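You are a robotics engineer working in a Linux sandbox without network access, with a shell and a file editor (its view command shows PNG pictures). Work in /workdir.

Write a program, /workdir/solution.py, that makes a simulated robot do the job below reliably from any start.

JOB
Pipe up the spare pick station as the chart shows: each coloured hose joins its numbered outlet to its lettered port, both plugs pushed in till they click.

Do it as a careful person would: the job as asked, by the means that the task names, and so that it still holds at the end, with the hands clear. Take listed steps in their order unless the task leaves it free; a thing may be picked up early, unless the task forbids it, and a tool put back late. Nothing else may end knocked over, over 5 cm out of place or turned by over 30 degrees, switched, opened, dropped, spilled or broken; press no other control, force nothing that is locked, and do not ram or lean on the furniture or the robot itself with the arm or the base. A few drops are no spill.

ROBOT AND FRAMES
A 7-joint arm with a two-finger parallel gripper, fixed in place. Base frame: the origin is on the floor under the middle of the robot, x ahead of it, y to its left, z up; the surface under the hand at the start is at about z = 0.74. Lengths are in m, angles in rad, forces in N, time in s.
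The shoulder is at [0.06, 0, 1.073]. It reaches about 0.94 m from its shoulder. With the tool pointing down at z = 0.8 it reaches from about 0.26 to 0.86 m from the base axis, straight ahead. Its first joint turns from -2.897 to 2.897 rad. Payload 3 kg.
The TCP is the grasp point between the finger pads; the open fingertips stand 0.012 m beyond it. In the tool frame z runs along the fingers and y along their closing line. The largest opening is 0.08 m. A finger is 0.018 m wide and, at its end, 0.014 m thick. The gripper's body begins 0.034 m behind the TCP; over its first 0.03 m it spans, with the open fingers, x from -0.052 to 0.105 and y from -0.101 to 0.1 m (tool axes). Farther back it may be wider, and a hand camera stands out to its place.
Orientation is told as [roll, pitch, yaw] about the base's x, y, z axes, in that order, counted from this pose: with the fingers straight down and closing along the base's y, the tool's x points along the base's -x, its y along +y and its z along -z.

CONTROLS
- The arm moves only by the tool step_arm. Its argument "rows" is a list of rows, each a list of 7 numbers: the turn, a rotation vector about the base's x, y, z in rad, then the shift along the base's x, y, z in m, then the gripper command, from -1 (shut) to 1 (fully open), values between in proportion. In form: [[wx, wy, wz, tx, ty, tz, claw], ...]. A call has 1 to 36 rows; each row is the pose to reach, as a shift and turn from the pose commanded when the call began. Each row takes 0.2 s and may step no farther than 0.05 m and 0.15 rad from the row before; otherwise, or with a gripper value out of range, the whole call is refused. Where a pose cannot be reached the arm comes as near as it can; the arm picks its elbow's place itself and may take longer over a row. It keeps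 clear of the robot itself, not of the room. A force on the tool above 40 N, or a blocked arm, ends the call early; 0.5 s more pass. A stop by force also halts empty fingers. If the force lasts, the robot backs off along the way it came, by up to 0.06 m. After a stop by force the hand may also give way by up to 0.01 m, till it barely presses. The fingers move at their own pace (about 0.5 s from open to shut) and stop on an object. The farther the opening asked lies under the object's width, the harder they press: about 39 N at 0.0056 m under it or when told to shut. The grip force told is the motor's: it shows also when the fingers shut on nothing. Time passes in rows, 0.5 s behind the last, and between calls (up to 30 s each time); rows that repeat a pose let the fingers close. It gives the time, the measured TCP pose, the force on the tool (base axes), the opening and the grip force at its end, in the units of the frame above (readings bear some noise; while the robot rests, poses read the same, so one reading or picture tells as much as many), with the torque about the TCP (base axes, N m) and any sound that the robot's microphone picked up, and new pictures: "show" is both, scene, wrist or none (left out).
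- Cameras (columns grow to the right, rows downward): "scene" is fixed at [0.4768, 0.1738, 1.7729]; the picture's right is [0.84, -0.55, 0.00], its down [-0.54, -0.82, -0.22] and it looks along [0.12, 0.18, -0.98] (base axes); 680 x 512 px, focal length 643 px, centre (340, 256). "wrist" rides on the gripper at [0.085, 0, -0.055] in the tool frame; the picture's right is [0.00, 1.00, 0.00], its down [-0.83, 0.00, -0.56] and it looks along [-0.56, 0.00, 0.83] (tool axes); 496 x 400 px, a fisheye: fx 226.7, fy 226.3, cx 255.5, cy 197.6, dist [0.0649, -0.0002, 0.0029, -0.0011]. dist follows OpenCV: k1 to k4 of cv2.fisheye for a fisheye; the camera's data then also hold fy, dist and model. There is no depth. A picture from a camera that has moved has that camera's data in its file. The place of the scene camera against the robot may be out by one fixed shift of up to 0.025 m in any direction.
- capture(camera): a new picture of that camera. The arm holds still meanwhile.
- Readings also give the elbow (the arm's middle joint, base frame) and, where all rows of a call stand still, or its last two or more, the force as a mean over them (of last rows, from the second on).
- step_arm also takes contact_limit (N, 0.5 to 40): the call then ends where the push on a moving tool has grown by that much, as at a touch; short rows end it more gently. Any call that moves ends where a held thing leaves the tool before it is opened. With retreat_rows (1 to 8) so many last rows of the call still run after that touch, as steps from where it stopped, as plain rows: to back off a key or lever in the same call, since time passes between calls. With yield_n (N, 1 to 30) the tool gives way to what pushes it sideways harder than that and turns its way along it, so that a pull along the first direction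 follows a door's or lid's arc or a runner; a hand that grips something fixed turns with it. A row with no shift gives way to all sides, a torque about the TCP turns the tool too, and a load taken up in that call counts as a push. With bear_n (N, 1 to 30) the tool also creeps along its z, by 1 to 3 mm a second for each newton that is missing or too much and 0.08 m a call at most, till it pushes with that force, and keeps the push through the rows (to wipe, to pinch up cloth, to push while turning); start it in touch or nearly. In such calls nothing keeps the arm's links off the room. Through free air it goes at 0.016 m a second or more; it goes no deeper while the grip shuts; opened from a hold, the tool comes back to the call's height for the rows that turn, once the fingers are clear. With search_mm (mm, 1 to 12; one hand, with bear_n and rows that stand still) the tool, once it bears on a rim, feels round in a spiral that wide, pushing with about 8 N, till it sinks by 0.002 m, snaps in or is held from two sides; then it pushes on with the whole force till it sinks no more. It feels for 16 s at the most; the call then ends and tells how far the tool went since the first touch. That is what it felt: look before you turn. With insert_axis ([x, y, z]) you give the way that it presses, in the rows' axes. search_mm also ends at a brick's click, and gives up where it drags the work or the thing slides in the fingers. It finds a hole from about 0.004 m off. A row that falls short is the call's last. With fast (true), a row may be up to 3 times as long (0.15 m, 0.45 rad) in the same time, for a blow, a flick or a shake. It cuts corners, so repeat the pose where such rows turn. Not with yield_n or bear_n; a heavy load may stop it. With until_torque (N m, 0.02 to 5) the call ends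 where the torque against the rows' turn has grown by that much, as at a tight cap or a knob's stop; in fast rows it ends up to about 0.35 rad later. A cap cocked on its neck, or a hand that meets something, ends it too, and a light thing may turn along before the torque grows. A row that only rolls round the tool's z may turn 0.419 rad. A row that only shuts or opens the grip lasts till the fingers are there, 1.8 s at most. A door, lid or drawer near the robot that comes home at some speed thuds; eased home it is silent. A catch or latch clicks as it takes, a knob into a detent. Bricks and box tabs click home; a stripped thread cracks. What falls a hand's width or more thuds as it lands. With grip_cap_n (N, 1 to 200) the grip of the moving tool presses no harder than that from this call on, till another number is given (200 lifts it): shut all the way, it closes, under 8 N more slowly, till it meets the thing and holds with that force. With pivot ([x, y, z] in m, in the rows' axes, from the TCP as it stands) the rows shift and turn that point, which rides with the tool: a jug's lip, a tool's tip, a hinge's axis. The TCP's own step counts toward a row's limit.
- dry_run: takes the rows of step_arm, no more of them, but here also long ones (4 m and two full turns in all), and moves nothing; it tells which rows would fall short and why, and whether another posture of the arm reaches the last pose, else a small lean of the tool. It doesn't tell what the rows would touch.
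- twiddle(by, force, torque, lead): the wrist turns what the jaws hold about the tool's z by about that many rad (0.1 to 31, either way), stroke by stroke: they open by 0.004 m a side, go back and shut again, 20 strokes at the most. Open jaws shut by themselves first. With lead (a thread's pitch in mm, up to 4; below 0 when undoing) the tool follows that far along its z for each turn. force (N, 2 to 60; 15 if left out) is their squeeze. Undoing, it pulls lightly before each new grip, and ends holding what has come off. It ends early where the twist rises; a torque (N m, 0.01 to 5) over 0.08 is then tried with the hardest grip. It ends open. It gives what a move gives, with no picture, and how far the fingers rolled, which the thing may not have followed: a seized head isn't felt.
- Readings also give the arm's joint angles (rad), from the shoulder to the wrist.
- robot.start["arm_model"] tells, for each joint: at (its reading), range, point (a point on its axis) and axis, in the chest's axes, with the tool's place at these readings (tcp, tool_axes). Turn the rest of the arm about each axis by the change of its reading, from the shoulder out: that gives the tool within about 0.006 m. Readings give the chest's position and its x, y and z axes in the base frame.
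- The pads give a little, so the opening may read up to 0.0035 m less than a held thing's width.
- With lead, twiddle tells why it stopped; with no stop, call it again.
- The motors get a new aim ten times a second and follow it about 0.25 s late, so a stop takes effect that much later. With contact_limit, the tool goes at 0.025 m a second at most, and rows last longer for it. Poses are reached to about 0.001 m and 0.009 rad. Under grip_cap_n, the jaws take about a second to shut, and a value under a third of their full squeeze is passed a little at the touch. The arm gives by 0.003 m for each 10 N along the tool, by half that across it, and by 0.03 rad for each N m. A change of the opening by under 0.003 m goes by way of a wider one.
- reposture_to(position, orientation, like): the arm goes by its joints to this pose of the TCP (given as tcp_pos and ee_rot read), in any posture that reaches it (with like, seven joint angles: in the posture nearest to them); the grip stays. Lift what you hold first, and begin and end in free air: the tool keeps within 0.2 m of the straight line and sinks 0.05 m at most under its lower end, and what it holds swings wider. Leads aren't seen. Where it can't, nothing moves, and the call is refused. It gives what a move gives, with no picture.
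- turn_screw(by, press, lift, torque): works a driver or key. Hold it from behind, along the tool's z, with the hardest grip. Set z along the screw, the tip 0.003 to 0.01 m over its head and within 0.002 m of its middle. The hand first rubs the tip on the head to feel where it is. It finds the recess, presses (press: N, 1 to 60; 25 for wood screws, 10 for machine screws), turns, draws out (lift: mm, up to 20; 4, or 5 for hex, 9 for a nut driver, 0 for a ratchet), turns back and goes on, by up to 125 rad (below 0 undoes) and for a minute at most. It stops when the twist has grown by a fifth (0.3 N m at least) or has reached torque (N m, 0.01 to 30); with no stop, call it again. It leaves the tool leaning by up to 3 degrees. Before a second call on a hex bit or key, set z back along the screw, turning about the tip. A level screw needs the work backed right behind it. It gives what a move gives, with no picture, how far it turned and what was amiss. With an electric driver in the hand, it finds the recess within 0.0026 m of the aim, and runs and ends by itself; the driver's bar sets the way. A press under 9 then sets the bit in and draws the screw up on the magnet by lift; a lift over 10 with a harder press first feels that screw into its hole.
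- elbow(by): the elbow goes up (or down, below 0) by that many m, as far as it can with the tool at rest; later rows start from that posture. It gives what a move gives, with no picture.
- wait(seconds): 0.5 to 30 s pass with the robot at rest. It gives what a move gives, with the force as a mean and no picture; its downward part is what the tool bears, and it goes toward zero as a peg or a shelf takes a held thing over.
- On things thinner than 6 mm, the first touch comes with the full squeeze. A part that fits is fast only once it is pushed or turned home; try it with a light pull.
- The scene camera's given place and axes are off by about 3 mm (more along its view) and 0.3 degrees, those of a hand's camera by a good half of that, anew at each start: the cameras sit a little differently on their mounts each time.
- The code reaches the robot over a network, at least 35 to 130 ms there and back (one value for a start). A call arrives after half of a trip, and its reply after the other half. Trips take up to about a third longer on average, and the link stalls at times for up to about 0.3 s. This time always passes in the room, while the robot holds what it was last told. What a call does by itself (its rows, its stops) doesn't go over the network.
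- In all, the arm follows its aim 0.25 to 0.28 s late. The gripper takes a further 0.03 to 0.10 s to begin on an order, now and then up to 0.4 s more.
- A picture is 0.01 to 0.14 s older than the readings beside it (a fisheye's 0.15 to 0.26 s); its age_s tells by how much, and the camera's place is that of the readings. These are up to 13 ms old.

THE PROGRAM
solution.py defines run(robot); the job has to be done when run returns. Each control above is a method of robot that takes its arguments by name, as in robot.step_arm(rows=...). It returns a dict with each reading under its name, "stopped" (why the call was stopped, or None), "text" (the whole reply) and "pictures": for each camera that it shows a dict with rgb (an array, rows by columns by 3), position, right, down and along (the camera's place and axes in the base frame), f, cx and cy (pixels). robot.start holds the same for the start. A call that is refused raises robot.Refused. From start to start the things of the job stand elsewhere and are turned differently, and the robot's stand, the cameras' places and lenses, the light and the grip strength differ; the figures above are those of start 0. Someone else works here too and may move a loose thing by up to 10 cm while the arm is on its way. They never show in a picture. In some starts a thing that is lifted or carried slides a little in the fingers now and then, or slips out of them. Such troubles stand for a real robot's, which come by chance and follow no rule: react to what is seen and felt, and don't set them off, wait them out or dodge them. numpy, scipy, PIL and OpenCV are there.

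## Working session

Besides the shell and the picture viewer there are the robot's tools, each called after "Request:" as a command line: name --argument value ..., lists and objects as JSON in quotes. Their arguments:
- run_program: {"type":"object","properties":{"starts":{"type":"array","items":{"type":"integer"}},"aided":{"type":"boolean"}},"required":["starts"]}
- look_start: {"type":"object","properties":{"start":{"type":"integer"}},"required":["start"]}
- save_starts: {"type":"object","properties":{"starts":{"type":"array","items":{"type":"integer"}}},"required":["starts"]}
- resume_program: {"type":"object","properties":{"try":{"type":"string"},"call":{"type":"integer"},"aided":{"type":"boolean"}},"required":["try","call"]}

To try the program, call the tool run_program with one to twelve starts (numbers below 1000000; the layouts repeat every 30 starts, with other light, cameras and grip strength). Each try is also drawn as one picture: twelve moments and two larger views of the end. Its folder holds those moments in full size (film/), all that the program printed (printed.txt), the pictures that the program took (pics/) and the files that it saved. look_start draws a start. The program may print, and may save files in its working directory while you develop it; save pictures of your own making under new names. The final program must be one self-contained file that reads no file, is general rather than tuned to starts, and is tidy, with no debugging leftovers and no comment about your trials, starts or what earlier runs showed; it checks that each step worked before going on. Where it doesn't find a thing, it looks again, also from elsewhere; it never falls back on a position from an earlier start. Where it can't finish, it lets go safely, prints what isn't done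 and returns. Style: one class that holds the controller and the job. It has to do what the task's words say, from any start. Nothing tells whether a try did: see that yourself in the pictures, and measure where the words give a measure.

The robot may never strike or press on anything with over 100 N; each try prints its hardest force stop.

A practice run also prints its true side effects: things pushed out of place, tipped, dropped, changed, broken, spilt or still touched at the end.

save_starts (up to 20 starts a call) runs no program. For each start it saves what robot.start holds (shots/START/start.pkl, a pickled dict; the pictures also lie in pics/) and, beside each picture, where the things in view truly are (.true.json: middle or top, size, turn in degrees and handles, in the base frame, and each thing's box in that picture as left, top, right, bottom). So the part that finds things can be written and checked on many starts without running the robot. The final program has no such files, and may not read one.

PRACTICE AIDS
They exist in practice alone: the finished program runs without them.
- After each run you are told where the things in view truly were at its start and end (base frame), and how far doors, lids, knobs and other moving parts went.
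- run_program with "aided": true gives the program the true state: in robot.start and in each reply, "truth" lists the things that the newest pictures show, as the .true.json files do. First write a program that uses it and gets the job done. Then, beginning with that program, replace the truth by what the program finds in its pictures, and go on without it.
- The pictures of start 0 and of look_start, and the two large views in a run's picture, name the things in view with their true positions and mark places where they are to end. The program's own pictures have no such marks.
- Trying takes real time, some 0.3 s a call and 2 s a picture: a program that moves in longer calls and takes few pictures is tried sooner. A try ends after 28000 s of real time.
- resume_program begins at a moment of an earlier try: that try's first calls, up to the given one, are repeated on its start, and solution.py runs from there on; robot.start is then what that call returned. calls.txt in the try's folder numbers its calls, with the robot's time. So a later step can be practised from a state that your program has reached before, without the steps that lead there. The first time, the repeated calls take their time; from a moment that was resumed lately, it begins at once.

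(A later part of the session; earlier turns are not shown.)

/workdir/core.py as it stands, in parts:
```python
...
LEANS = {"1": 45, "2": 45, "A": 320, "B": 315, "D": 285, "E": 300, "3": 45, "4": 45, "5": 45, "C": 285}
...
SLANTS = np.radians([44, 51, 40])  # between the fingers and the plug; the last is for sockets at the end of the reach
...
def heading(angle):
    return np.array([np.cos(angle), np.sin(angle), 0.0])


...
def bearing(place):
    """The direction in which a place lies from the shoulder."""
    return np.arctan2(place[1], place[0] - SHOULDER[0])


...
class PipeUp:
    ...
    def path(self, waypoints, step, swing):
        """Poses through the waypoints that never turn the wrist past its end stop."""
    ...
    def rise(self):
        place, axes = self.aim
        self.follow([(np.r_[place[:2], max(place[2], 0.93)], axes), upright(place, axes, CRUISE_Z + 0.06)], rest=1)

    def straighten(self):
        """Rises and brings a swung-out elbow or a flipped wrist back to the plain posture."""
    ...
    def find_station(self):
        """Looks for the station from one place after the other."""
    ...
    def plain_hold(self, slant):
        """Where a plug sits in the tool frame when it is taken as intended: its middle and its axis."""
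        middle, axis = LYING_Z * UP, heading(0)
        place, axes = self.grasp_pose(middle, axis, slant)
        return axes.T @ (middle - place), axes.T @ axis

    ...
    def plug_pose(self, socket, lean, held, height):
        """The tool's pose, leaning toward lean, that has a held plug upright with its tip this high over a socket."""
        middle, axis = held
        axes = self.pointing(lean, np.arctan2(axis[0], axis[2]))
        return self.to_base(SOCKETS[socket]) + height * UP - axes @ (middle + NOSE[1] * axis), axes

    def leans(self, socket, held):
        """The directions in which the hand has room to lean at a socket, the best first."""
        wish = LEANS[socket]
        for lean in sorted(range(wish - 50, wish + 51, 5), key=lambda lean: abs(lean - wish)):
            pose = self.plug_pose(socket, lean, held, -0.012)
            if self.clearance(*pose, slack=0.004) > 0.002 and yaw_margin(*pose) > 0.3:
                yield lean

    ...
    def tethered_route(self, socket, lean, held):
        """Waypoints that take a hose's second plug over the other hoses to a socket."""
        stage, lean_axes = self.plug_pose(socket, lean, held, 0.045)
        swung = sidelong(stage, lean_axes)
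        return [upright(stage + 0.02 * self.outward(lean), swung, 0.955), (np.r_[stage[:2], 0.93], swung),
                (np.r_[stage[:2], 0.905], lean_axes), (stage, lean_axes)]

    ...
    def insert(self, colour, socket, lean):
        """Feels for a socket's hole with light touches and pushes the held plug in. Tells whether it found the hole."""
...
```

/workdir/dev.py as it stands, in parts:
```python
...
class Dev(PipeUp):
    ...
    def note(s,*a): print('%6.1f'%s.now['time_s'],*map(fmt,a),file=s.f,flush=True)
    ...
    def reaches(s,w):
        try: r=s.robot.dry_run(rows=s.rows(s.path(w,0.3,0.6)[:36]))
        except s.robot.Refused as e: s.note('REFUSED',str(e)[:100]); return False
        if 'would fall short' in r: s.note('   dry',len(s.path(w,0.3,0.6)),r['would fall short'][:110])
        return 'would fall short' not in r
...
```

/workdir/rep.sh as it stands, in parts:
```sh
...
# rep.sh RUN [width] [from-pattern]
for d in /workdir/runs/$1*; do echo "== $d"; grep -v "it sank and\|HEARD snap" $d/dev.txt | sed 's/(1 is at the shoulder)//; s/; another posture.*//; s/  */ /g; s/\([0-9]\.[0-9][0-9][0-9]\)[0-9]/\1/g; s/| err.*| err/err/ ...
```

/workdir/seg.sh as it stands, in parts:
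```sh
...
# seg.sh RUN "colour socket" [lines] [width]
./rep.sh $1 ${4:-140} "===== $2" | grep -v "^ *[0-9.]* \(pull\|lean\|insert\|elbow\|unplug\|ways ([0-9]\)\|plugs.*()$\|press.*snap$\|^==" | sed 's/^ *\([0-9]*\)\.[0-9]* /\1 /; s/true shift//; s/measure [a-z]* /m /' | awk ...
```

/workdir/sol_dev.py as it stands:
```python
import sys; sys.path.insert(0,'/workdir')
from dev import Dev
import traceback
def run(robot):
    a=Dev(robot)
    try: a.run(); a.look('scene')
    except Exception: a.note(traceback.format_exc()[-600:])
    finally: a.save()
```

```bash
cd /workdir && awk '$1>712 && $1<731' runs/040_start121/dev.txt | cut -c1-170; grep -E "^ *[0-9]+\.[0-9] " runs/040_start121/calls_dev.txt | awk '$1>706 && $1<731 || $1>608 && $1<626' | cut -c1-140; echo; awk '/===== black C/{f=1} f{print}' runs/040_start121/dev.txt | grep -v " dry \| try \|back\|eased\|unplug\|flat\|plugs.*()$" | sed 's/| err.*| err/err/; s/true shift//' | cut -c1-150 | head -50
```

```text
 714.0 press 3/2.0[1 2 3] 6/2.9[0 0 5] 8/4.2[0 0 7] 11/5.0[-1 -1 12] 14/6.1[ 0 -3 18] 18/7.0[-1 -1 21] 20/8.7[ 1  0 23]
 714.0 pull 5.0800 -0.0003 None
 715.2 back 4.5700 -0.0003
 716.4 eased 0.4100 -0.0003
 716.4 insert 4 -0.0036 0.0000 in
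 722.8    HEARD snap
 722.8 shove 0.0050 0.0276 [ 0.106 -0.502  9.78 ] 0.0027
 726.9    SHORT 0.0227 0.0000 [ 0.23  1.42  0.62  0.49  0.    1.96 -2.31] 
 729.5    HEARD pop, thud
 608.6 2 [0.049 0.056 0.874] F [0.7, -0.1, -0.1] w 0.0108 q [ 0.27  1.32  0.41  0.56  0.2   1.96 -2.35] {'contact_limit': 12}
 612.3 5 [0.047 0.055 0.828] F [0.3, 0.42, -0.08] w 0.0108 q [ 0.27  1.36  0.4   0.6   0.19  1.88 -2.38] {'contact_limit': 12}
 613.5 3 [0.048 0.054 0.825] F [1.54, 2.23, 1.56] w 0.0108 q [ 0.3   1.44  0.41  0.45  0.18  1.96 -2.37] {}
 614.7 3 [0.048 0.054 0.824] F [1.16, 1.51, 4.2] w 0.0108 q [ 0.3   1.49  0.47  0.38  0.13  1.98 -2.35] {}
 616.1 3 [0.047 0.054 0.822] F [2.51, 1.85, 5.61] w 0.0108 q [ 0.3   1.49  0.47  0.38  0.13  1.98 -2.35] {}
 617.4 3 [0.047 0.054 0.822] F [0.4, -0.85, 8.03] w 0.0108 q [ 0.29  1.46  0.47  0.44  0.13  1.96 -2.36] {}
 618.2 3 [0.047 0.054 0.822] F [1.8, -1.3, 7.0] w 0.0108 q [ 0.29  1.46  0.47  0.44  0.13  1.96 -2.36] {}
 619.4 3 [0.048 0.054 0.821] F [-0.74, -0.64, 12.7] w 0.0108 q [ 0.28  1.44  0.47  0.48  0.13  1.93 -2.36] {}
 620.6 3 [0.048 0.054 0.82 ] F [-0.66, 1.13, 15.38] w 0.0108 q [ 0.28  1.44  0.47  0.48  0.13  1.94 -2.36] {}
 622.6 3 [0.048 0.054 0.827] F [-0.04, -0.27, -0.15] w 0.0108 q [ 0.26  1.41  0.49  0.52  0.11  1.92 -2.35] {}
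 623.5 1 [0.048 0.054 0.831] F [-0.5, 0.3, -0.6] w 0.0108 q [ 0.26  1.4   0.49  0.55  0.11  1.92 -2.35] {}
 706.8 3 [0.044 0.053 0.827] F [0.07, 0.23, 5.0] w 0.0099 q [ 0.31  1.54  0.61  0.28 -0.    2.03 -2.32] {}
 708.0 3 [0.045 0.053 0.826] F [-0.34, 0.22, 6.61] w 0.0099 q [ 0.3   1.54  0.61  0.3  -0.    2.02 -2.32] {}
 709.2 3 [0.045 0.053 0.825] F [-1.25, 0.02, 11.58] w 0.0099 q [ 0.3   1.53  0.61  0.31 -0.    2.02 -2.33] {}
 710.4 3 [0.045 0.053 0.824] F [-2.69, -1.73, 17.14] w 0.0099 q [ 0.29  1.52  0.61  0.33 -0.    2.01 -2.33] {}
 711.6 3 [0.045 0.053 0.823] F [-2.12, 0.12, 21.0] w 0.0099 q [ 0.3   1.53  0.61  0.32 -0.    2.01 -2.33] {}
 712.8 3 [0.045 0.053 0.822] F [0.08, -0.25, 22.73] w 0.0099 q [ 0.3   1.53  0.61  0.32 -0.    2.   -2.33] {}
 714.0 3 [0.045 0.053 0.821] F [8.39, 2.38, -5.55] w 0.0099 q [ 0.32  1.56  0.6   0.25 -0.01  2.03 -2.33] {}
 715.2 3 [0.046 0.053 0.821] F [3.41, 0.79, 4.1] w 0.0099 q [ 0.3   1.54  0.6   0.3  -0.    2.01 -2.33] {}
 716.4 3 [0.045 0.053 0.821] F [3.85, 1.46, -0.06] w 0.0099 q [ 0.3   1.54  0.6   0.29 -0.    2.02 -2.33] {}
 718.5 2 [0.046 0.053 0.821] F [0.47, 0.52, -0.2] w 0.019 q [ 0.3   1.53  0.6   0.32 -0.    2.01 -2.33] {}
 720.1 5 [0.042 0.05  0.842] F [-0.1, 0.3, -0.2] w 0.019 q [ 0.34  1.57  0.61  0.18  0.    2.09 -2.31] {}
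 721.5 3 [0.042 0.051 0.843] F [-0.23, 0.51, 1.9] w 0.0027 q [ 0.33  1.55  0.61  0.21  0.    2.08 -2.31] {}
 722.8 3 [0.043 0.053 0.841] F [-0.51, 0.08, 11.68] w 0.0027 q [ 0.33  1.55  0.61  0.22  0.01  2.07 -2.31] {}
 723.8 2 [0.043 0.052 0.842] F [0.0, 0.1, 3.0] w 0.0027 q [ 0.33  1.56  0.61  0.21  0.    2.08 -2.31] {}
 725.0 2 [0.043 0.052 0.84 ] F [-0.12, 0.07, 0.61] w 0.0188 q [ 0.33  1.56  0.61  0.21  0.    2.07 -2.31] {}
 726.9 2 [0.052 0.056 0.849] F [-0.07, -0.05, -0.38] w 0.0188 q [ 0.23  1.42  0.62  0.49  0.    1.96 -2.31] {}
 729.5 10 [0.053 0.055 0.999] F [1.3, -0.8, -0.5] w 0.0188 q [ 0.09  0.5   0.58  1.65 -0.3   1.08 -2.12] {}

1102.5 ===== black C
1105.3 plugs black 0.2400 0.0300 (([ 0.197 -0.104] [ 0.927 -0.374]))
1113.0 measure black err [ 0.6 -0.  -1.4] yaw 0.4 z 0.7473 pitch -16.0 lk 0.95
1113.0 measure black err [ 3.8 -0.2  0.1] yaw 4.8 z 0.7474 pitch 15.5 lk 0.81
1113.0 ways (1.1500 0.7600 1.6800 1.4200)
1113.0 way 51.0000 19.6451 0.0133 0.1251
1120.7 gauge black 0.0031 0.8332 off 0.0 True  [ 4.1  0.5 -0. ] w 0.0100 tilt 85
1123.1 lean 285 0 0
1130.8 gauge black -0.0001 0.9342 off 0.0 True  [ 1.4 -0.6  0.2] w 0.0100 tilt 11
1134.8 press 3/0.4[-1  1  7]
1134.8 insert C 0.0000 0.0000 rim
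1138.0 press 3/-0.2[-1  0  7]
1138.0 insert C 0.0018 0.0000 rim
1142.5 press 3/0.6[0 1 4] 6/1.2[-1  1 10]
1142.5 insert C -0.0018 0.0000 rim
1145.8 press 3/-0.2[0 2 7]
1145.8 insert C 0.0036 0.0000 rim
1157.6 press 3/1.1[0 2 3] 6/3.0[-1  1  6] 8/4.3[-1  1  9] 11/5.3[ 0  2 16] 14/6.2[-1  3 21] 18/7.5[ 0  2 23] 20/8.7[ 0  0 26]
1157.6 pull -1.1900 0.0008 None
1158.8 pull 1.3600 0.0011 None
1160.0 pull 3.7600 0.0018 None
1162.5 insert C -0.0036 0.0000 in
1167.9 shove 0.0050 0.0280 [-0.488  0.516 11.2  ] 0.0035
1169.1 shove 0.0075 0.0271 [-0.085  0.636 14.42 ] 0.0036
1170.3 shove 0.0100 0.0262 [-0.665  1.174 18.87 ] 0.0036
1171.6 shove 0.0125 0.0253 [-0.113  1.754 22.86 ] 0.0036
1172.8 shove 0.0150 0.0245 [-0.042  1.655 27.21 ] 0.0036
1181.3 shove 0.0050 0.0256 [-0.304  0.672  3.92 ] 0.0076
1182.5 shove 0.0075 0.0255 [-0.594  0.325  9.9  ] 0.0076
1183.8 shove 0.0100 0.0245 [-0.778  0.127 15.07 ] 0.0076
1185.0 shove 0.0125 0.0242 [-0.042 -0.028 18.92 ] 0.0076
1186.2 shove 0.0150 0.0234 [-0.339  0.424 23.5  ] 0.0077
1187.4 shove 0.0175 0.0227 [-0.566  0.269 26.52 ] 0.0077
1188.6 shove 0.0200 0.0145 [ 1.718 -6.824 14.99 ] 0.0030
1189.8 shove 0.0225 0.0136 [ 2.651 -8.351 19.49 ] 0.0030
1236.1 plugs black 0.0600 -0.1000 (([0.087 0.114] [ 0.997 -0.074]))
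1242.0 measure black err [ 29.4  59.4 -58.4] yaw -38.0 z 0.7493 pitch 8.3 lk 0.07
1242.0 measure black err [ 10.4 -62.7 -62. ] yaw -62.3 z 0.7460 pitch 0.6 lk 0.25
1264.4 plugs black -0.0600 -0.1000 (([-0.029  0.109] [0.637 0.771]))
1278.6 measure black err [-62.   98.4 -66.9] yaw -19.9 z 0.7413 pitch -5.2 lk 0.21
1278.6 measure black err [  13.2 -126.4  -49.2] yaw 10.3 z 0.7583 pitch 9.4 lk -0.04
1294.2 gauge black 0.0001 0.5120 off -0.0 True  [-0.6 -0.3 -1. ] w 0.0100 tilt 1
1297.4    HEARD pop
1300.9 lean 30 1 -38
1325.4 gauge black -0.0004 0.7980 off -0.0 True  [-0.3 -0.3 -0.7] w 0.0100 tilt 1
1334.1    HEARD snap
1335.3 press 3/2.6[0 0 2] 6/5.1[0 1 4] 8/5.4[-1  1  9] 11/6.4[ 0  1 12] 14/10.7[ 1 -2 13]snap
1335.3 pull -1.3900 0.0001 None
1336.5 pull 1.1300 0.0001 None
1337.7 pull 3.0200 0.0001 None
```

```bash
cd /workdir && cat > solution.py <<'EOF'
import sys; sys.path.insert(0,'/workdir')
from dev import *
def run(robot):
    a=Dev(robot); a.find_station(); a.rise(); a.straighten(); note=a.note; a.note=lambda *x:None
    for socket in LEANS:
        if socket in '12345':
            for slant in SLANTS:
                held=a.plain_hold(slant); L=list(a.leans(socket,held)); o=[]
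                for lean in sorted({45,35,25,15,5,min(L)}&set(L)):
                    route=a.tethered_route(socket,lean,held); p,ax=a.plug_pose(socket,lean,held,-0.018)
                    lo,hi=-0.02,0.06
                    for _ in range(4):
                        mid=(lo+hi)/2
                        if a.reaches(route[:2]+[(p+mid*heading(bearing(p)),ax)]): lo=mid
                        else: hi=mid
                    o.append('%d:%d'%(lean,round(lo*1000)))
                note(socket,int(round(np.degrees(slant))),'leans %d..%d'%(min(L),max(L)),*o)
        a.seated[socket]='x'
EOF
```

```text
(no output)
```

Request:
run_program --starts '[120,121]' --aided true

```text
start 120: the program ran to its end; ended at 52 s after 275 calls; force stops 0; side effects: none; picture: runs/041_start120/film.png
truly, at the start (base frame, m): blue air hose middle [0.406, 0.483, 0.745]; blue hose plug middle [0.499, 0.589, 0.746], turned -42.0 degrees; blue hose plug middle [0.332, 0.363, 0.746], turned -29.0 degrees; red air hose middle [0.821, 0.116, 0.743]; red hose plug middle [0.902, 0.232, 0.746], turned -37.0 degrees; red hose plug middle [0.733, 0.005, 0.746], turned -37.0 degrees; green air hose middle [0.384, 0.62, 0.743]; green hose plug middle [0.488, 0.716, 0.746], turned -45.0 degrees; green hose plug middle [0.287, 0.517, 0.746], turned -45.0 degrees; yellow air hose middle [0.749, 0.232, 0.743]; yellow hose plug middle [0.816, 0.357, 0.746], turned -30.0 degrees; yellow hose plug middle [0.673, 0.112, 0.746], turned -30.0 degrees; black air hose middle [0.459, 0.516, 0.743]; black hose plug middle [0.593, 0.562, 0.746], turned -67.0 degrees; black hose plug middle [0.326, 0.466, 0.746], turned -71.0 degrees
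truly, at the end (base frame, m): blue air hose middle [0.406, 0.483, 0.745]; blue hose plug middle [0.499, 0.589, 0.746], turned -42.0 degrees; blue hose plug middle [0.332, 0.363, 0.746], turned -29.0 degrees; red air hose middle [0.821, 0.116, 0.743]; red hose plug middle [0.902, 0.232, 0.746], turned -37.0 degrees; red hose plug middle [0.733, 0.005, 0.746], turned -37.0 degrees; green air hose middle [0.384, 0.62, 0.743]; green hose plug middle [0.488, 0.716, 0.746], turned -45.0 degrees; green hose plug middle [0.287, 0.517, 0.746], turned -45.0 degrees; yellow air hose middle [0.749, 0.232, 0.743]; yellow hose plug middle [0.816, 0.357, 0.746], turned -30.0 degrees; yellow hose plug middle [0.673, 0.112, 0.746], turned -30.0 degrees; black air hose middle [0.459, 0.516, 0.743]; black hose plug middle [0.593, 0.562, 0.746], turned -67.0 degrees; black hose plug middle [0.326, 0.466, 0.746], turned -71.0 degrees; piping chart middle [0.773, 0.636, 0.873], turned -45.0 degrees

start 121: the program ran to its end; ended at 70 s after 275 calls; force stops 0; side effects: none; picture: runs/041_start121/film.png
truly, at the start (base frame, m): blue air hose middle [0.407, 0.547, 0.743]; blue hose plug middle [0.504, 0.65, 0.746], turned -42.0 degrees; blue hose plug middle [0.316, 0.438, 0.746], turned -42.0 degrees; red air hose middle [0.774, 0.149, 0.743]; red hose plug middle [0.89, 0.23, 0.746], turned -57.0 degrees; red hose plug middle [0.653, 0.077, 0.746], turned -57.0 degrees; green air hose middle [0.38, 0.666, 0.743]; green hose plug middle [0.482, 0.764, 0.746], turned -45.0 degrees; green hose plug middle [0.284, 0.562, 0.746], turned -45.0 degrees; yellow air hose middle [0.698, 0.224, 0.743]; yellow hose plug middle [0.796, 0.326, 0.746], turned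 -46.0 degrees; yellow hose plug middle [0.594, 0.128, 0.746], turned -46.0 degrees; black air hose middle [0.435, 0.617, 0.743]; black hose plug middle [0.535, 0.718, 0.746], turned -43.0 degrees; black hose plug middle [0.343, 0.51, 0.746], turned -43.0 degrees
truly, at the end (base frame, m): blue air hose middle [0.407, 0.547, 0.743]; blue hose plug middle [0.504, 0.65, 0.746], turned -42.0 degrees; blue hose plug middle [0.316, 0.438, 0.746], turned -42.0 degrees; red air hose middle [0.774, 0.149, 0.743]; red hose plug middle [0.89, 0.23, 0.746], turned -57.0 degrees; red hose plug middle [0.653, 0.077, 0.746], turned -57.0 degrees; green air hose middle [0.38, 0.666, 0.743]; green hose plug middle [0.482, 0.764, 0.746], turned -45.0 degrees; green hose plug middle [0.284, 0.562, 0.746], turned -45.0 degrees; yellow air hose middle [0.698, 0.224, 0.743]; yellow hose plug middle [0.796, 0.326, 0.746], turned -46.0 degrees; yellow hose plug middle [0.594, 0.128, 0.746], turned -46.0 degrees; black air hose middle [0.435, 0.617, 0.743]; black hose plug middle [0.535, 0.718, 0.746], turned -43.0 degrees; black hose plug middle [0.343, 0.51, 0.746], turned -43.0 degrees; piping chart middle [0.786, 0.594, 0.873], turned -43.0 degrees
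```

```bash
cd /workdir && cp sol_dev.py solution.py; paste runs/041_start120/dev.txt runs/041_start121/dev.txt | sed 's/ \+[0-9]*\.[0-9] / /g'
```

```text
    KEY ()	    KEY ()
 1 44 leans 35..85 35:30 45:10	 1 44 leans 35..90 35:45 45:20
 1 51 leans 35..85 35:15 45:-20	 1 51 leans 35..90 35:25 45:5
 1 40 leans 15..85 15:55 25:55 35:45 45:25	 1 40 leans 15..90 15:55 25:55 35:55 45:35
 2 44 leans 35..80 35:20 45:0	 2 44 leans 35..85 35:35 45:15
 2 51 leans 35..80 35:0 45:-20	 2 51 leans 35..85 35:15 45:-5
 2 40 leans 15..80 15:55 25:50 35:30 45:15	 2 40 leans 15..85 15:55 25:55 35:45 45:25
 3 44 leans -5..80 -5:55 5:55 35:5 45:-20	 3 44 leans -5..85 -5:55 5:55 35:20 45:5
 3 51 leans 35..80 35:-20 45:-20	 3 51 leans 35..85 35:5 45:-20
 3 40 leans -5..80 -5:55 5:55 15:55 25:35 35:20 45:5	 3 40 leans -5..85 -5:55 5:55 15:55 25:55 35:35 45:15
 4 44 leans -5..75 -5:55 5:55 15:30 25:10 35:-20 45:-20	 4 44 leans -5..80 -5:55 5:55 15:50 25:30 35:10 45:-20
 4 51 leans -5..75 -5:55 5:40 15:15 25:-10 35:-20 45:-20	 4 51 leans -5..80 -5:55 5:55 15:35 25:10 35:-20 45:-20
 4 40 leans -5..75 -5:55 5:55 15:40 25:20 35:5 45:-20	 4 40 leans -5..80 -5:55 5:55 15:55 25:40 35:20 45:5
 5 44 leans -5..70 -5:55 5:35 15:10 25:-20 35:-20 45:-20	 5 44 leans -5..75 -5:55 5:55 15:35 25:15 35:-10 45:-20
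 5 51 leans -5..70 -5:50 5:20 15:-5 25:-20 35:-20 45:-20	 5 51 leans -5..75 -5:55 5:45 15:20 25:-5 35:-20 45:-20
 5 40 leans -5..70 -5:55 5:45 15:20 25:5 35:-20 45:-20	 5 40 leans -5..75 -5:55 5:55 15:45 25:25 35:5 45:-20
```

```bash
cd /workdir && ls && wc -l core.py && grep -n "spare\|def slants\|def plan_route\|def deliver" core.py
```

```text
__pycache__
ba.pkl
ba.py
bk_cases.pkl
brief.sh
build.py
cam.py
coarse.pkl
col.py
core.py
core_new.py
core_v0.py
core_v1.py
core_v10.py
core_v11.py
core_v12.py
core_v2.py
core_v3.py
core_v4.py
core_v5.py
core_v6.py
core_v7.py
core_v8.py
core_v9.py
dev.py
ed1.py
ed2.py
ed3.py
ex1.py
ex2.py
ex3.py
ex4.py
ex5.py
ex6.py
final.py
final_v1.py
for.pkl
idx.py
ih_cases.pkl
kin.py
land.py
lib0.py
loc_cases.pkl
mont.py
moved.py
nb.pkl
pics
pl1.py
rep.sh
runs
seg.sh
seq.py
shots
show.py
sol_dev.py
sol_plan.py
solution.py
start0
t_aw.py
t_aw2.py
t_aw3.py
t_aw4.py
t_bk.py
t_bk2.py
t_bk3.py
t_bk4.py
t_ch.py
t_cl.py
t_f.py
t_for.py
t_g.py
t_ih.py
t_ihv.py
t_lay.py
t_ln.py
t_loc.py
t_loc2.py
t_loc3.py
t_nb.py
t_nb2.py
t_plug.py
t_rank.py
t_sl.py
t_sv.py
t_tr.py
t_wr.py
t_wr2.py
t_wr3.py
tilt.py
v
1266 core.py
1107:    def plan_route(self, socket, held, trails=(), spare=0.008):
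1108:        """A lean at a socket and waypoints to there that leave the arm reach to spare. A loose hose needs trails."""
1112:                beyond = route[-1][0] + spare * heading(bearing(route[-1][0])), route[-1][1]
1118:    def slants(self, socket):
1122:    def deliver(self, colour, socket):
```

```bash
cd /workdir && sed -n 1,420p core.py
```

```text
"""Pipes up the pick station: five hoses, each from its numbered outlet to its lettered port.

The station is measured with the hand camera. Each hose is taken by one plug, lifted clear and plugged in so that its
other end comes to lie beside the station; then that end is fetched. A plug is held at a slant, which lets the hand
stand it upright, and is pushed home by feel until it clicks.
"""
import contextlib
import itertools

import cv2
import numpy as np
from scipy.optimize import least_squares
from scipy.spatial.transform import Rotation

UP = np.array([0.0, 0.0, 1.0])

# The piping chart: each hose's outlet and port.
CHART = {"blue": "1B", "red": "2A", "green": "3E", "yellow": "4D", "black": "5C"}
# The hoses' colours, as the logarithms of red, green and blue less their mean.
TINTS = {"blue": (-0.63, -0.01, 0.64), "red": (0.75, -0.35, -0.40),
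         "green": (-0.40, 0.52, -0.12), "yellow": (0.52, 0.31, -0.83)}

# The station's frame: u to the right, v toward the chart, z above the floor. Directions are in degrees from u.
TABLE_Z, LABEL_Z = 0.740, 0.7502
SOCKETS = {
    "1": (-0.080, 0.05, 0.7993), "2": (-0.040, 0.05, 0.7993), "3": (0.0, 0.05, 0.7993),
    "4": (0.040, 0.05, 0.7993), "5": (0.080, 0.05, 0.7993),
    "A": (-0.130, -0.05, 0.7972), "B": (-0.075, -0.05, 0.7972), "C": (0.0, -0.05, 0.7911),
    "D": (0.070, -0.05, 0.7932), "E": (0.110, -0.05, 0.7932),
}
HOLES = np.array(list(SOCKETS.values()))
LABELS = np.array([(u, v - 0.033, LABEL_Z) for u, v, _ in HOLES])
# What the hand keeps clear of, as boxes: (u from, u to, v from, v to, top).
FIXTURES = [
    (-0.370, 0.900, -0.165, 0.600, TABLE_Z), (-0.165, 0.165, -0.103, 0.106, 0.750),  # table and plate
    (-0.105, 0.105, 0.033, 0.095, 0.786), (-0.122, 0.122, 0.042, 0.058, 0.776),  # valve block
    (-0.146, -0.035, -0.066, -0.034, 0.785), (-0.015, 0.035, -0.066, -0.034, 0.777),  # cylinder and vacuum
    (0.055, 0.148, -0.066, -0.034, 0.779),  # gripper
    (-0.900, -0.395, -0.300, 0.600, 0.778), (-0.900, -0.470, -0.200, 0.600, 0.850),  # the bench on the left
    (0.440, 0.900, -0.165, 0.000, 0.792), (0.460, 0.900, 0.000, 0.600, 0.850),  # things on the right
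]
CHART_WIDTH, CHART_SLOPE, CHART_TOP = 0.42, 0.5, 1.01
# How the hand camera measures the station: (u aimed at, distance, yaw from the arm's bearing, tilt).
STATION_VIEWS = [(0.05, 0.21, -1.2, -0.2), (0.0, 0.18, 0.0, 0.1), (0.0, 0.18, 0.8, -0.3), (0.0, 0.21, 2.0, 0.0)]
# The map of the table on which plugs are looked for, and the places from which it is seen.
MAP_CELL = 0.001
MAP_US, MAP_VS = np.arange(-0.46, 0.52, MAP_CELL), np.arange(-0.22, 0.40, MAP_CELL)
ON_TABLE = ((MAP_US > -0.365) & (MAP_US < 0.43) & (MAP_VS > -0.163)[:, None]
            & ((abs(MAP_US) > 0.17) | (abs(MAP_VS) > 0.11)[:, None]))
SURVEYS = [(0.24, 0.03), (-0.24, 0.03), (0.10, 0.13), (0.20, -0.08), (0.06, -0.10),
           (-0.20, -0.08), (-0.10, 0.13), (-0.06, -0.10)]

# The sockets in an order that leaves the hand room, each with the direction in which the hand leans there.
LEANS = {"1": 45, "2": 45, "A": 320, "B": 315, "D": 285, "E": 300, "3": 45, "4": 45, "5": 45, "C": 285}
# The direction in which each hose's free end is laid out while its first plug goes in.
TRAILS = {"blue": 200, "red": 162, "yellow": 34, "green": 5, "black": -38}
TRAIL = 0.21  # from the socket to the free plug once it lies
TOUCHDOWN = 0.28  # from the socket to where that plug first meets the table
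HANG = 0.065  # how far aside of the hand it hangs
SPREAD = 100  # the least angle between the hand's lean and the hanging hose at which they keep clear of each other
ATTEMPTS, ROUNDS = 7, 3

# A plug along its axis, measured from the middle of its coloured body: (from, to, radius).
NOSE, BODY, COLLAR = (0.010, 0.022, 0.003), (-0.010, 0.010, 0.0062), (-0.017, -0.010, 0.0045)
STUB = (-0.024, -0.017, 0.002)
LYING_Z = TABLE_Z + 0.006
SEATED_DEPTH = 0.0117
PLUG_WIDTHS = (0.008, 0.0135)  # the openings that a held plug gives
SLANTS = np.radians([44, 51, 40])  # between the fingers and the plug; the last is for sockets at the end of the reach
STEEP = np.radians(64)  # between the fingers and the table where a plug is put down
GRIP = 0.0075  # from the TCP to the body's middle, along the plug
GRIP_ERRORS = [(-0.003, 0.0035), (-0.0035, 0.0045), (-0.0045, 0.0055)]  # allowed at the first, second and third grip
# Where to feel for a socket's hole, along the hand's lean and across it, the likeliest first.
PROBES = sorted(((0.0018 * (i + j % 2 / 2), 0.0016 * j) for i in range(-4, 4) for j in (-1, 0, 1)),
                key=lambda probe: np.hypot(probe[0] - 0.0001, 2.5 * probe[1]))[:13]

# The robot.
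SHOULDER = np.array([0.06, 0.0, 1.073])
TOOL_DOWN = np.diag([-1.0, 1.0, -1.0])
YAW_MIDDLE = np.radians(20)  # of the wrist's range, counted from the arm's bearing
CRUISE_Z = 1.0
AJAR = 0.019
TOUCH = 12  # the push in N at which the hand stops when it comes down on something
CAMERA_AT = np.array([0.085, 0.0, -0.055])
CAMERA_ALONG = np.array([-0.56, 0.0, 0.828])
# The hand in the tool frame: (half width, outline in x and z).
HAND_PARTS = [
    (0.101, [(-0.021, -0.034), (0.021, -0.034), (0.030, -0.107), (-0.030, -0.107)]),
    (0.012, [(-0.030, -0.046), (-0.052, -0.046), (-0.052, -0.086), (-0.030, -0.086)]),
    (0.014, [(0.073, -0.063), (0.097, -0.047), (0.112, -0.070), (0.088, -0.087)]),
    (0.045, [(-0.045, -0.107), (0.045, -0.107), (0.060, -0.300), (-0.060, -0.300)]),
]
FINGER_CORNER = np.array([0.009, 0.0, 0.012])
FINGER_OUTLINE = [(-0.009, 0.012), (0.009, 0.012), (0.009, -0.034), (-0.009, -0.034)]
# The wrist's housing is a cylinder that stands behind the hand and to one side of it.
WRIST_BEHIND, WRIST_ASIDE, WRIST_ENDS, WRIST_RADIUS = 0.207, 0.088, (-0.04, 0.10), 0.05


def colour_of(socket):
    return next(colour for colour in CHART if socket in CHART[colour])


def unit(v):
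    v = np.asarray(v, float)
    return v / np.maximum(np.linalg.norm(v, axis=-1, keepdims=True), 1e-12)


def turn(vector):
    return Rotation.from_rotvec(vector).as_matrix()


def turn_between(first, second):
    return Rotation.from_matrix(second @ first.T).as_rotvec()


def heading(angle):
    return np.array([np.cos(angle), np.sin(angle), 0.0])


def tool_axes(yaw, tilt):
    """Fingers down, then tipped toward the heading yaw; the camera is on the side away from it."""
    return turn([0, 0, yaw]) @ turn([0, -tilt, 0]) @ TOOL_DOWN


def wrap(angle):
    return (angle + np.pi) % (2 * np.pi) - np.pi


def bearing(place):
    """The direction in which a place lies from the shoulder."""
    return np.arctan2(place[1], place[0] - SHOULDER[0])


def yaw_and_tilt(place, axes):
    """A tool pose as a yaw within the wrist's range, followed by a rotation vector that tips the fingers."""
    rotation = axes @ TOOL_DOWN
    *_, z, w = Rotation.from_matrix(rotation).as_quat()
    middle = bearing(place) + YAW_MIDDLE
    yaw = middle + wrap(2 * np.arctan2(z, w) - middle)
    return yaw, turn_between(np.eye(3), turn(-yaw * UP) @ rotation)


def yaw_margin(place, axes):
    """How far a pose is from the yaw at which the wrist has to go round the other way."""
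    return np.pi - abs(yaw_and_tilt(place, axes)[0] - bearing(place) - YAW_MIDDLE)


def upright(place, axes, height):
    """The pose over a place with the fingers straight down, drawn in as far as the arm's length asks."""
    reach = 0.088 + np.sqrt(0.69 ** 2 - (height - 0.866) ** 2)
    spot = (place - SHOULDER) * [1, 1, 0]
    spot = SHOULDER + spot * min(1.0, reach / np.linalg.norm(spot))
    yaw = np.clip(yaw_and_tilt(place, axes)[0], bearing(place) - 1.95, bearing(place) + 3.52)
    return np.r_[spot[:2], height], turn(yaw * UP) @ TOOL_DOWN


def sidelong(place, axes):
    """A tipped pose swung away from pointing outward, to where the wrist can follow the tipping."""
    return turn(max(1.48 + bearing(place) - yaw_and_tilt(place, axes)[0], 0) * UP) @ axes


def wrist_roll(place, axes):
    """About the angle that the arm's last joint has at a pose."""
    flange = place - WRIST_BEHIND * axes[:, 2]
    out, left = heading(bearing(flange)), heading(bearing(flange) + np.pi / 2)
    radius = (flange - SHOULDER) @ out
    x, y, _ = ((0.6 - 2.1 * radius) * out + (1.5 - radius) * UP - 0.23 * (axes[:, 2] @ left) * left) @ axes
    return -np.arctan2(y, x)


def shell(outline, left, right, gap=0.006):
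    """Points all over the rim of an outline in x and z, drawn out along y."""
    corners = np.array(outline)
    rim = np.vstack([np.linspace(a, b, 2 + int(np.linalg.norm(b - a) / gap))
                     for a, b in zip(corners, np.roll(corners, -1, 0))])
    return np.array([(x, y, z) for y in np.linspace(left, right, 2 + int(abs(right - left) / gap)) for x, z in rim])


HAND = np.vstack([shell(outline, -half, half) for half, outline in HAND_PARTS])
FINGER = shell(FINGER_OUTLINE, 0, 0.014, 0.003)
FINGER[:, 1] = AJAR / 2 + FINGER[:, 1] * np.interp(FINGER[:, 2], [-0.022, -0.006], [1.86, 1.0])
FINGERS = np.vstack([FINGER, FINGER * [1, -1, 1]])


def project(view, points):
    """Pixel places of points in the base frame; those behind the camera land outside the picture."""
    c = (np.asarray(points, float) - view["position"]) @ view["axes"].T
    if view["dist"] is None:
        scale = 1.0 / np.maximum(c[..., 2], 1e-4)
    else:
        radius = np.maximum(np.hypot(c[..., 0], c[..., 1]), 1e-9)
        angle = np.minimum(np.arctan2(radius, c[..., 2]), 1.9)
        scale = angle * np.polyval([*view["dist"][::-1], 1.0], angle ** 2) / radius
    return c[..., :2] * scale[..., None] * view["focal"] + view["centre"]


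def sample(view, points, image=None):
    """The picture's values at a grid of points."""
    pixels = project(view, points).astype(np.float32)
    source = view["rgb"] if image is None else image
    return cv2.remap(source, pixels[..., 0], pixels[..., 1], cv2.INTER_LINEAR)


def grid(origin, across, along, xs, ys):
    return origin + xs[None, :, None] * across + ys[:, None, None] * along


def peak(score):
    """Column and row of a score map's top, to a fraction of a cell; None if it lies on the rim."""
    j, i = np.unravel_index(score.argmax(), score.shape)
    if not (0 < i < score.shape[1] - 1 and 0 < j < score.shape[0] - 1):
        return None
    shift = [0.5 * (a - c) / min(a - 2 * b + c, -1e-9) for a, b, c in (score[j, i - 1:i + 2], score[j - 1:j + 2, i])]
    return np.array([i, j]) + shift


def paint(patch, colour, cell):
    """How much of each pixel (0 to 1) is of a hose's colour; cell is a pixel's size in m."""
    if colour == "black":
        bright = patch.max(2) + 2
        size = 2 * int(0.011 / cell) + 1
        ground = cv2.morphologyEx(cv2.blur(bright, (size // 5, size // 5)), cv2.MORPH_CLOSE, np.ones((size, size)))
        return np.clip((0.92 - bright / ground) / 0.6, 0, 1)
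    shade = np.log(patch + 4)
    chroma = shade - shade.mean(2, keepdims=True)
    tint = np.array(TINTS[colour], np.float32)
    strength = chroma @ tint / np.linalg.norm(tint)
    likeness = strength / (np.linalg.norm(chroma, axis=2) + 1e-3)
    return np.clip(strength / np.linalg.norm(tint), 0, 1) * np.clip((likeness - 0.8) / 0.12, 0, 1)


class PipeUp:
    def __init__(self, robot):
        self.robot = robot
        self.now = robot.start
        self.aim = (self.position, self.axes)
        self.opening = 0.08
        self.mount_error = np.zeros(6)
        self.origin = None
        self.frame = None
        self.chart = None
        self.seated = {}
        self.clutter = np.zeros(ON_TABLE.shape, np.uint8)
        self.room_maps = [np.ones(ON_TABLE.shape)] * 2
        self.held = None
        self.clicked = False
        self.popped = False
        self.failed_grasps = []
        self.used_spots = []

    # ------------------------------------------------------------------ motion

    @property
    def position(self):
        return np.array(self.now["tcp_pos"], float)

    @property
    def axes(self):
        return Rotation.from_euler("xyz", self.now["ee_rot"]).as_matrix() @ TOOL_DOWN

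    @property
    def force(self):
        return np.array(self.now.get("mean force", self.now["ft_force"]), float)

    def rows(self, poses):
        start, start_axes = self.aim
        claw = float(np.clip(self.opening / 0.04 - 1, -1, 1))
        rows, last = [], np.zeros(3)
        for place, axes in poses:
            short = turn_between(start_axes, axes)
            last = min(short, short - 2 * np.pi * unit(short), key=lambda vector: np.linalg.norm(vector - last))
            rows.append([*last.tolist(), *(place - start).tolist(), claw])
        return rows

    def send(self, poses, **options):
        """One call of step_arm through the given poses. Tells whether it ran to its end."""
        self.step(poses, **options)
        self.aim = poses[-1]
        free = np.linalg.norm(self.force) < 2.5
        if free and not self.now["stopped"] and np.linalg.norm(self.position - self.aim[0]) > 0.002:
            self.step([self.aim])
        arrived = not self.now["stopped"] and not (free and np.linalg.norm(self.position - self.aim[0]) > 0.015)
        if free or self.now["stopped"]:
            self.aim = (self.position, self.axes)
        return arrived and "leant on" not in self.now["text"]

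    def step(self, poses, **options):
        self.now = self.robot.step_arm(rows=self.rows(poses), **options)
        heard = str(self.now.get("heard"))
        self.clicked = (self.clicked or "snap" in heard) and "pop" not in heard
        self.popped = self.popped or "pop" in heard

    def path(self, waypoints, step, swing):
        """Poses through the waypoints that never turn the wrist past its end stop."""
        poses, place = [], self.aim[0]
        yaw, tilt = yaw_and_tilt(*self.aim)
        for goal, goal_axes in waypoints:
            goal_yaw, goal_tilt = yaw_and_tilt(goal, goal_axes)
            angle = np.hypot(goal_yaw - yaw, np.linalg.norm(goal_tilt - tilt))
            count = int(np.ceil(max(np.linalg.norm(goal - place) / step, angle / swing) - 1e-6))
            for k in np.linspace(0, 1, count + 1)[1:]:
                axes = turn((yaw + k * (goal_yaw - yaw)) * UP) @ turn(tilt + k * (goal_tilt - tilt)) @ TOOL_DOWN
                poses.append((place + k * (goal - place), axes))
            place, yaw, tilt = goal, goal_yaw, goal_tilt
        return poses or [self.aim]

    def reaches(self, waypoints):
        try:
            return "would fall short" not in self.robot.dry_run(rows=self.rows(self.path(waypoints, 0.3, 0.6)[:36]))
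        except self.robot.Refused:
            return False

    def follow(self, waypoints, step=0.034, swing=0.11, rest=0, **options):
        poses = self.path(waypoints, step, swing)
        poses += [poses[-1]] * rest
        return all(self.send(poses[k:k + 24], **options) for k in range(0, len(poses), 24))

    def go(self, place, axes=None, **options):
        return self.follow([(np.asarray(place, float), self.aim[1] if axes is None else axes)], **options)

    def creep_in(self, waypoints):
        """Follows waypoints, and goes the last leg slowly and no farther than to a touch."""
        return self.follow(waypoints[:-1], step=0.03) and self.go(*waypoints[-1], rest=1, contact_limit=TOUCH)

    def nudge(self, rise):
        self.send([(self.aim[0] + rise * UP, self.aim[1])] * 3)

    def set_opening(self, opening, rows=3, **options):
        self.opening = opening
        self.send([self.aim] * rows, **options)

    def over(self, place, axes, near=0.1):
        """Waypoints to a pose; a long way or a wide turn is made upright, at a height that clears the hoses."""
        start, start_axes = self.aim
        swing = abs(yaw_and_tilt(start, start_axes)[0] - yaw_and_tilt(place, axes)[0])
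        if np.linalg.norm((place - start)[:2]) < near and swing < 0.7:
            return [(place, axes)]
        height = max(start[2], place[2], CRUISE_Z)
        return [(np.r_[start[:2], max(start[2], 0.93)], start_axes), upright(start, start_axes, height),
                upright(place, axes, height), (np.r_[place[:2], max(place[2], 0.93)], axes), (place, axes)]

    def rise(self):
        place, axes = self.aim
        self.follow([(np.r_[place[:2], max(place[2], 0.93)], axes), upright(place, axes, CRUISE_Z + 0.06)], rest=1)

    def straighten(self):
        """Rises and brings a swung-out elbow or a flipped wrist back to the plain posture."""
        joints = self.now["joint angles"]
        if abs(joints[2]) < 0.45 and abs(joints[4]) < 1.2 and joints[5] > 0:
            return
        self.go(np.r_[self.aim[0][:2], max(self.aim[0][2], CRUISE_Z + 0.04)])
        place, axes = upright(*self.aim, self.aim[0][2])
        like = [bearing(place), 0.2, 0.0, 2.0, 0.0, 0.9, bearing(place) - yaw_and_tilt(place, axes)[0]]
        with contextlib.suppress(self.robot.Refused):
            self.now = self.robot.reposture_to(
                position=place.tolist(), like=[float(angle) for angle in like],
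                orientation=Rotation.from_matrix(axes @ TOOL_DOWN).as_euler("xyz").tolist())
            self.aim = (self.position, self.axes)

    def raise_elbow(self):
        if abs(self.now["joint angles"][2]) > 0.45:
            with contextlib.suppress(self.robot.Refused):
                self.now = self.robot.elbow(by=0.2)
                self.aim = (self.position, self.axes)

    def gap(self, points, floor=0.0):
        """How near points come to the chart, the seated plugs and the fixtures that stand higher than floor."""
        boxes = FIXTURES + [(u - 0.008, u + 0.008, v - 0.008, v + 0.008, z) for u, v, z in HOLES]
        boxes += [(u - 0.005, u + 0.005, v - 0.005, v + 0.005, z + 0.028) for u, v, z in map(SOCKETS.get, self.seated)]
        across, back, z = ((points - self.chart[0]) @ self.chart[1]).T
        gaps = [np.max([(CHART_SLOPE * z - back) / np.hypot(1, CHART_SLOPE), z + TABLE_Z - CHART_TOP,
                        abs(across) - CHART_WIDTH / 2], axis=0).min() - 0.008]
        u, v, z = self.to_station(points).T
        for left, right, front, back, top in (box for box in boxes if box[4] > floor):
            outside = np.array([np.maximum(left - u, u - right), np.maximum(front - v, v - back), z - top])
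            gaps.append((np.linalg.norm(np.maximum(outside, 0), axis=0) + np.minimum(outside.max(0), 0)).min())
        return min(gaps)

    def clearance(self, place, axes, slack=0.0):
        """The room round the hand at a pose; its fingers stand ajar, may go down to the table and need slack less."""
        return min(self.gap(place + HAND @ axes.T), self.gap(place + FINGERS @ axes.T, TABLE_Z) + slack)

    def wrist_clearance(self, place, axes, roll):
        """The room round the wrist's housing at a pose, with the last joint at the angle roll."""
        spine = np.array([(WRIST_ASIDE, along, -WRIST_BEHIND) for along in np.linspace(*WRIST_ENDS, 12)])
        return self.gap(place + spine @ (axes @ turn(-roll * UP)).T) - WRIST_RADIUS

    # ----------------------------------------------------------------- cameras

    def view_of(self, picture):
        axes = Rotation.from_matrix([picture["right"], picture["down"], picture["along"]]).as_matrix()
        fisheye = picture.get("model") == "fisheye"
        rgb = np.asarray(picture["rgb"], np.float32)
        shade = np.log(rgb[rgb.min(2) >= np.median(rgb.min(2))] + 4)
        cast = np.exp(np.median(shade - shade.mean(1, keepdims=True), axis=0))
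        view = {"rgb": rgb / cast, "given": (np.array(picture["position"], float), axes),
                "focal": np.array([picture["f"], picture.get("fy", picture["f"])], float),
                "centre": np.array([picture["cx"], picture["cy"]], float),
                "dist": np.array(picture["dist"], float) if fisheye else None,
                "tool": (self.position, self.axes), "width": self.now["gripper_width"]}
        return self.remount(view, self.mount_error if fisheye else np.zeros(6))

    @staticmethod
    def remount(view, error):
        place, axes = view["given"]
        return {**view, "position": place + axes.T @ error[:3], "axes": turn(error[3:]) @ axes}

    def look(self, camera="wrist"):
        return self.view_of(self.robot.capture(camera=camera)["pictures"][camera])

    def look_at(self, target, distance, yaw, tilt):
        axes = tool_axes(yaw, tilt)
        self.go(target - axes @ (CAMERA_ALONG * distance + CAMERA_AT), axes, rest=2)
        return self.look()

    # ----------------------------------------------------------------- station

    def to_base(self, points):
        return self.origin + np.asarray(points, float) @ self.frame.T
```

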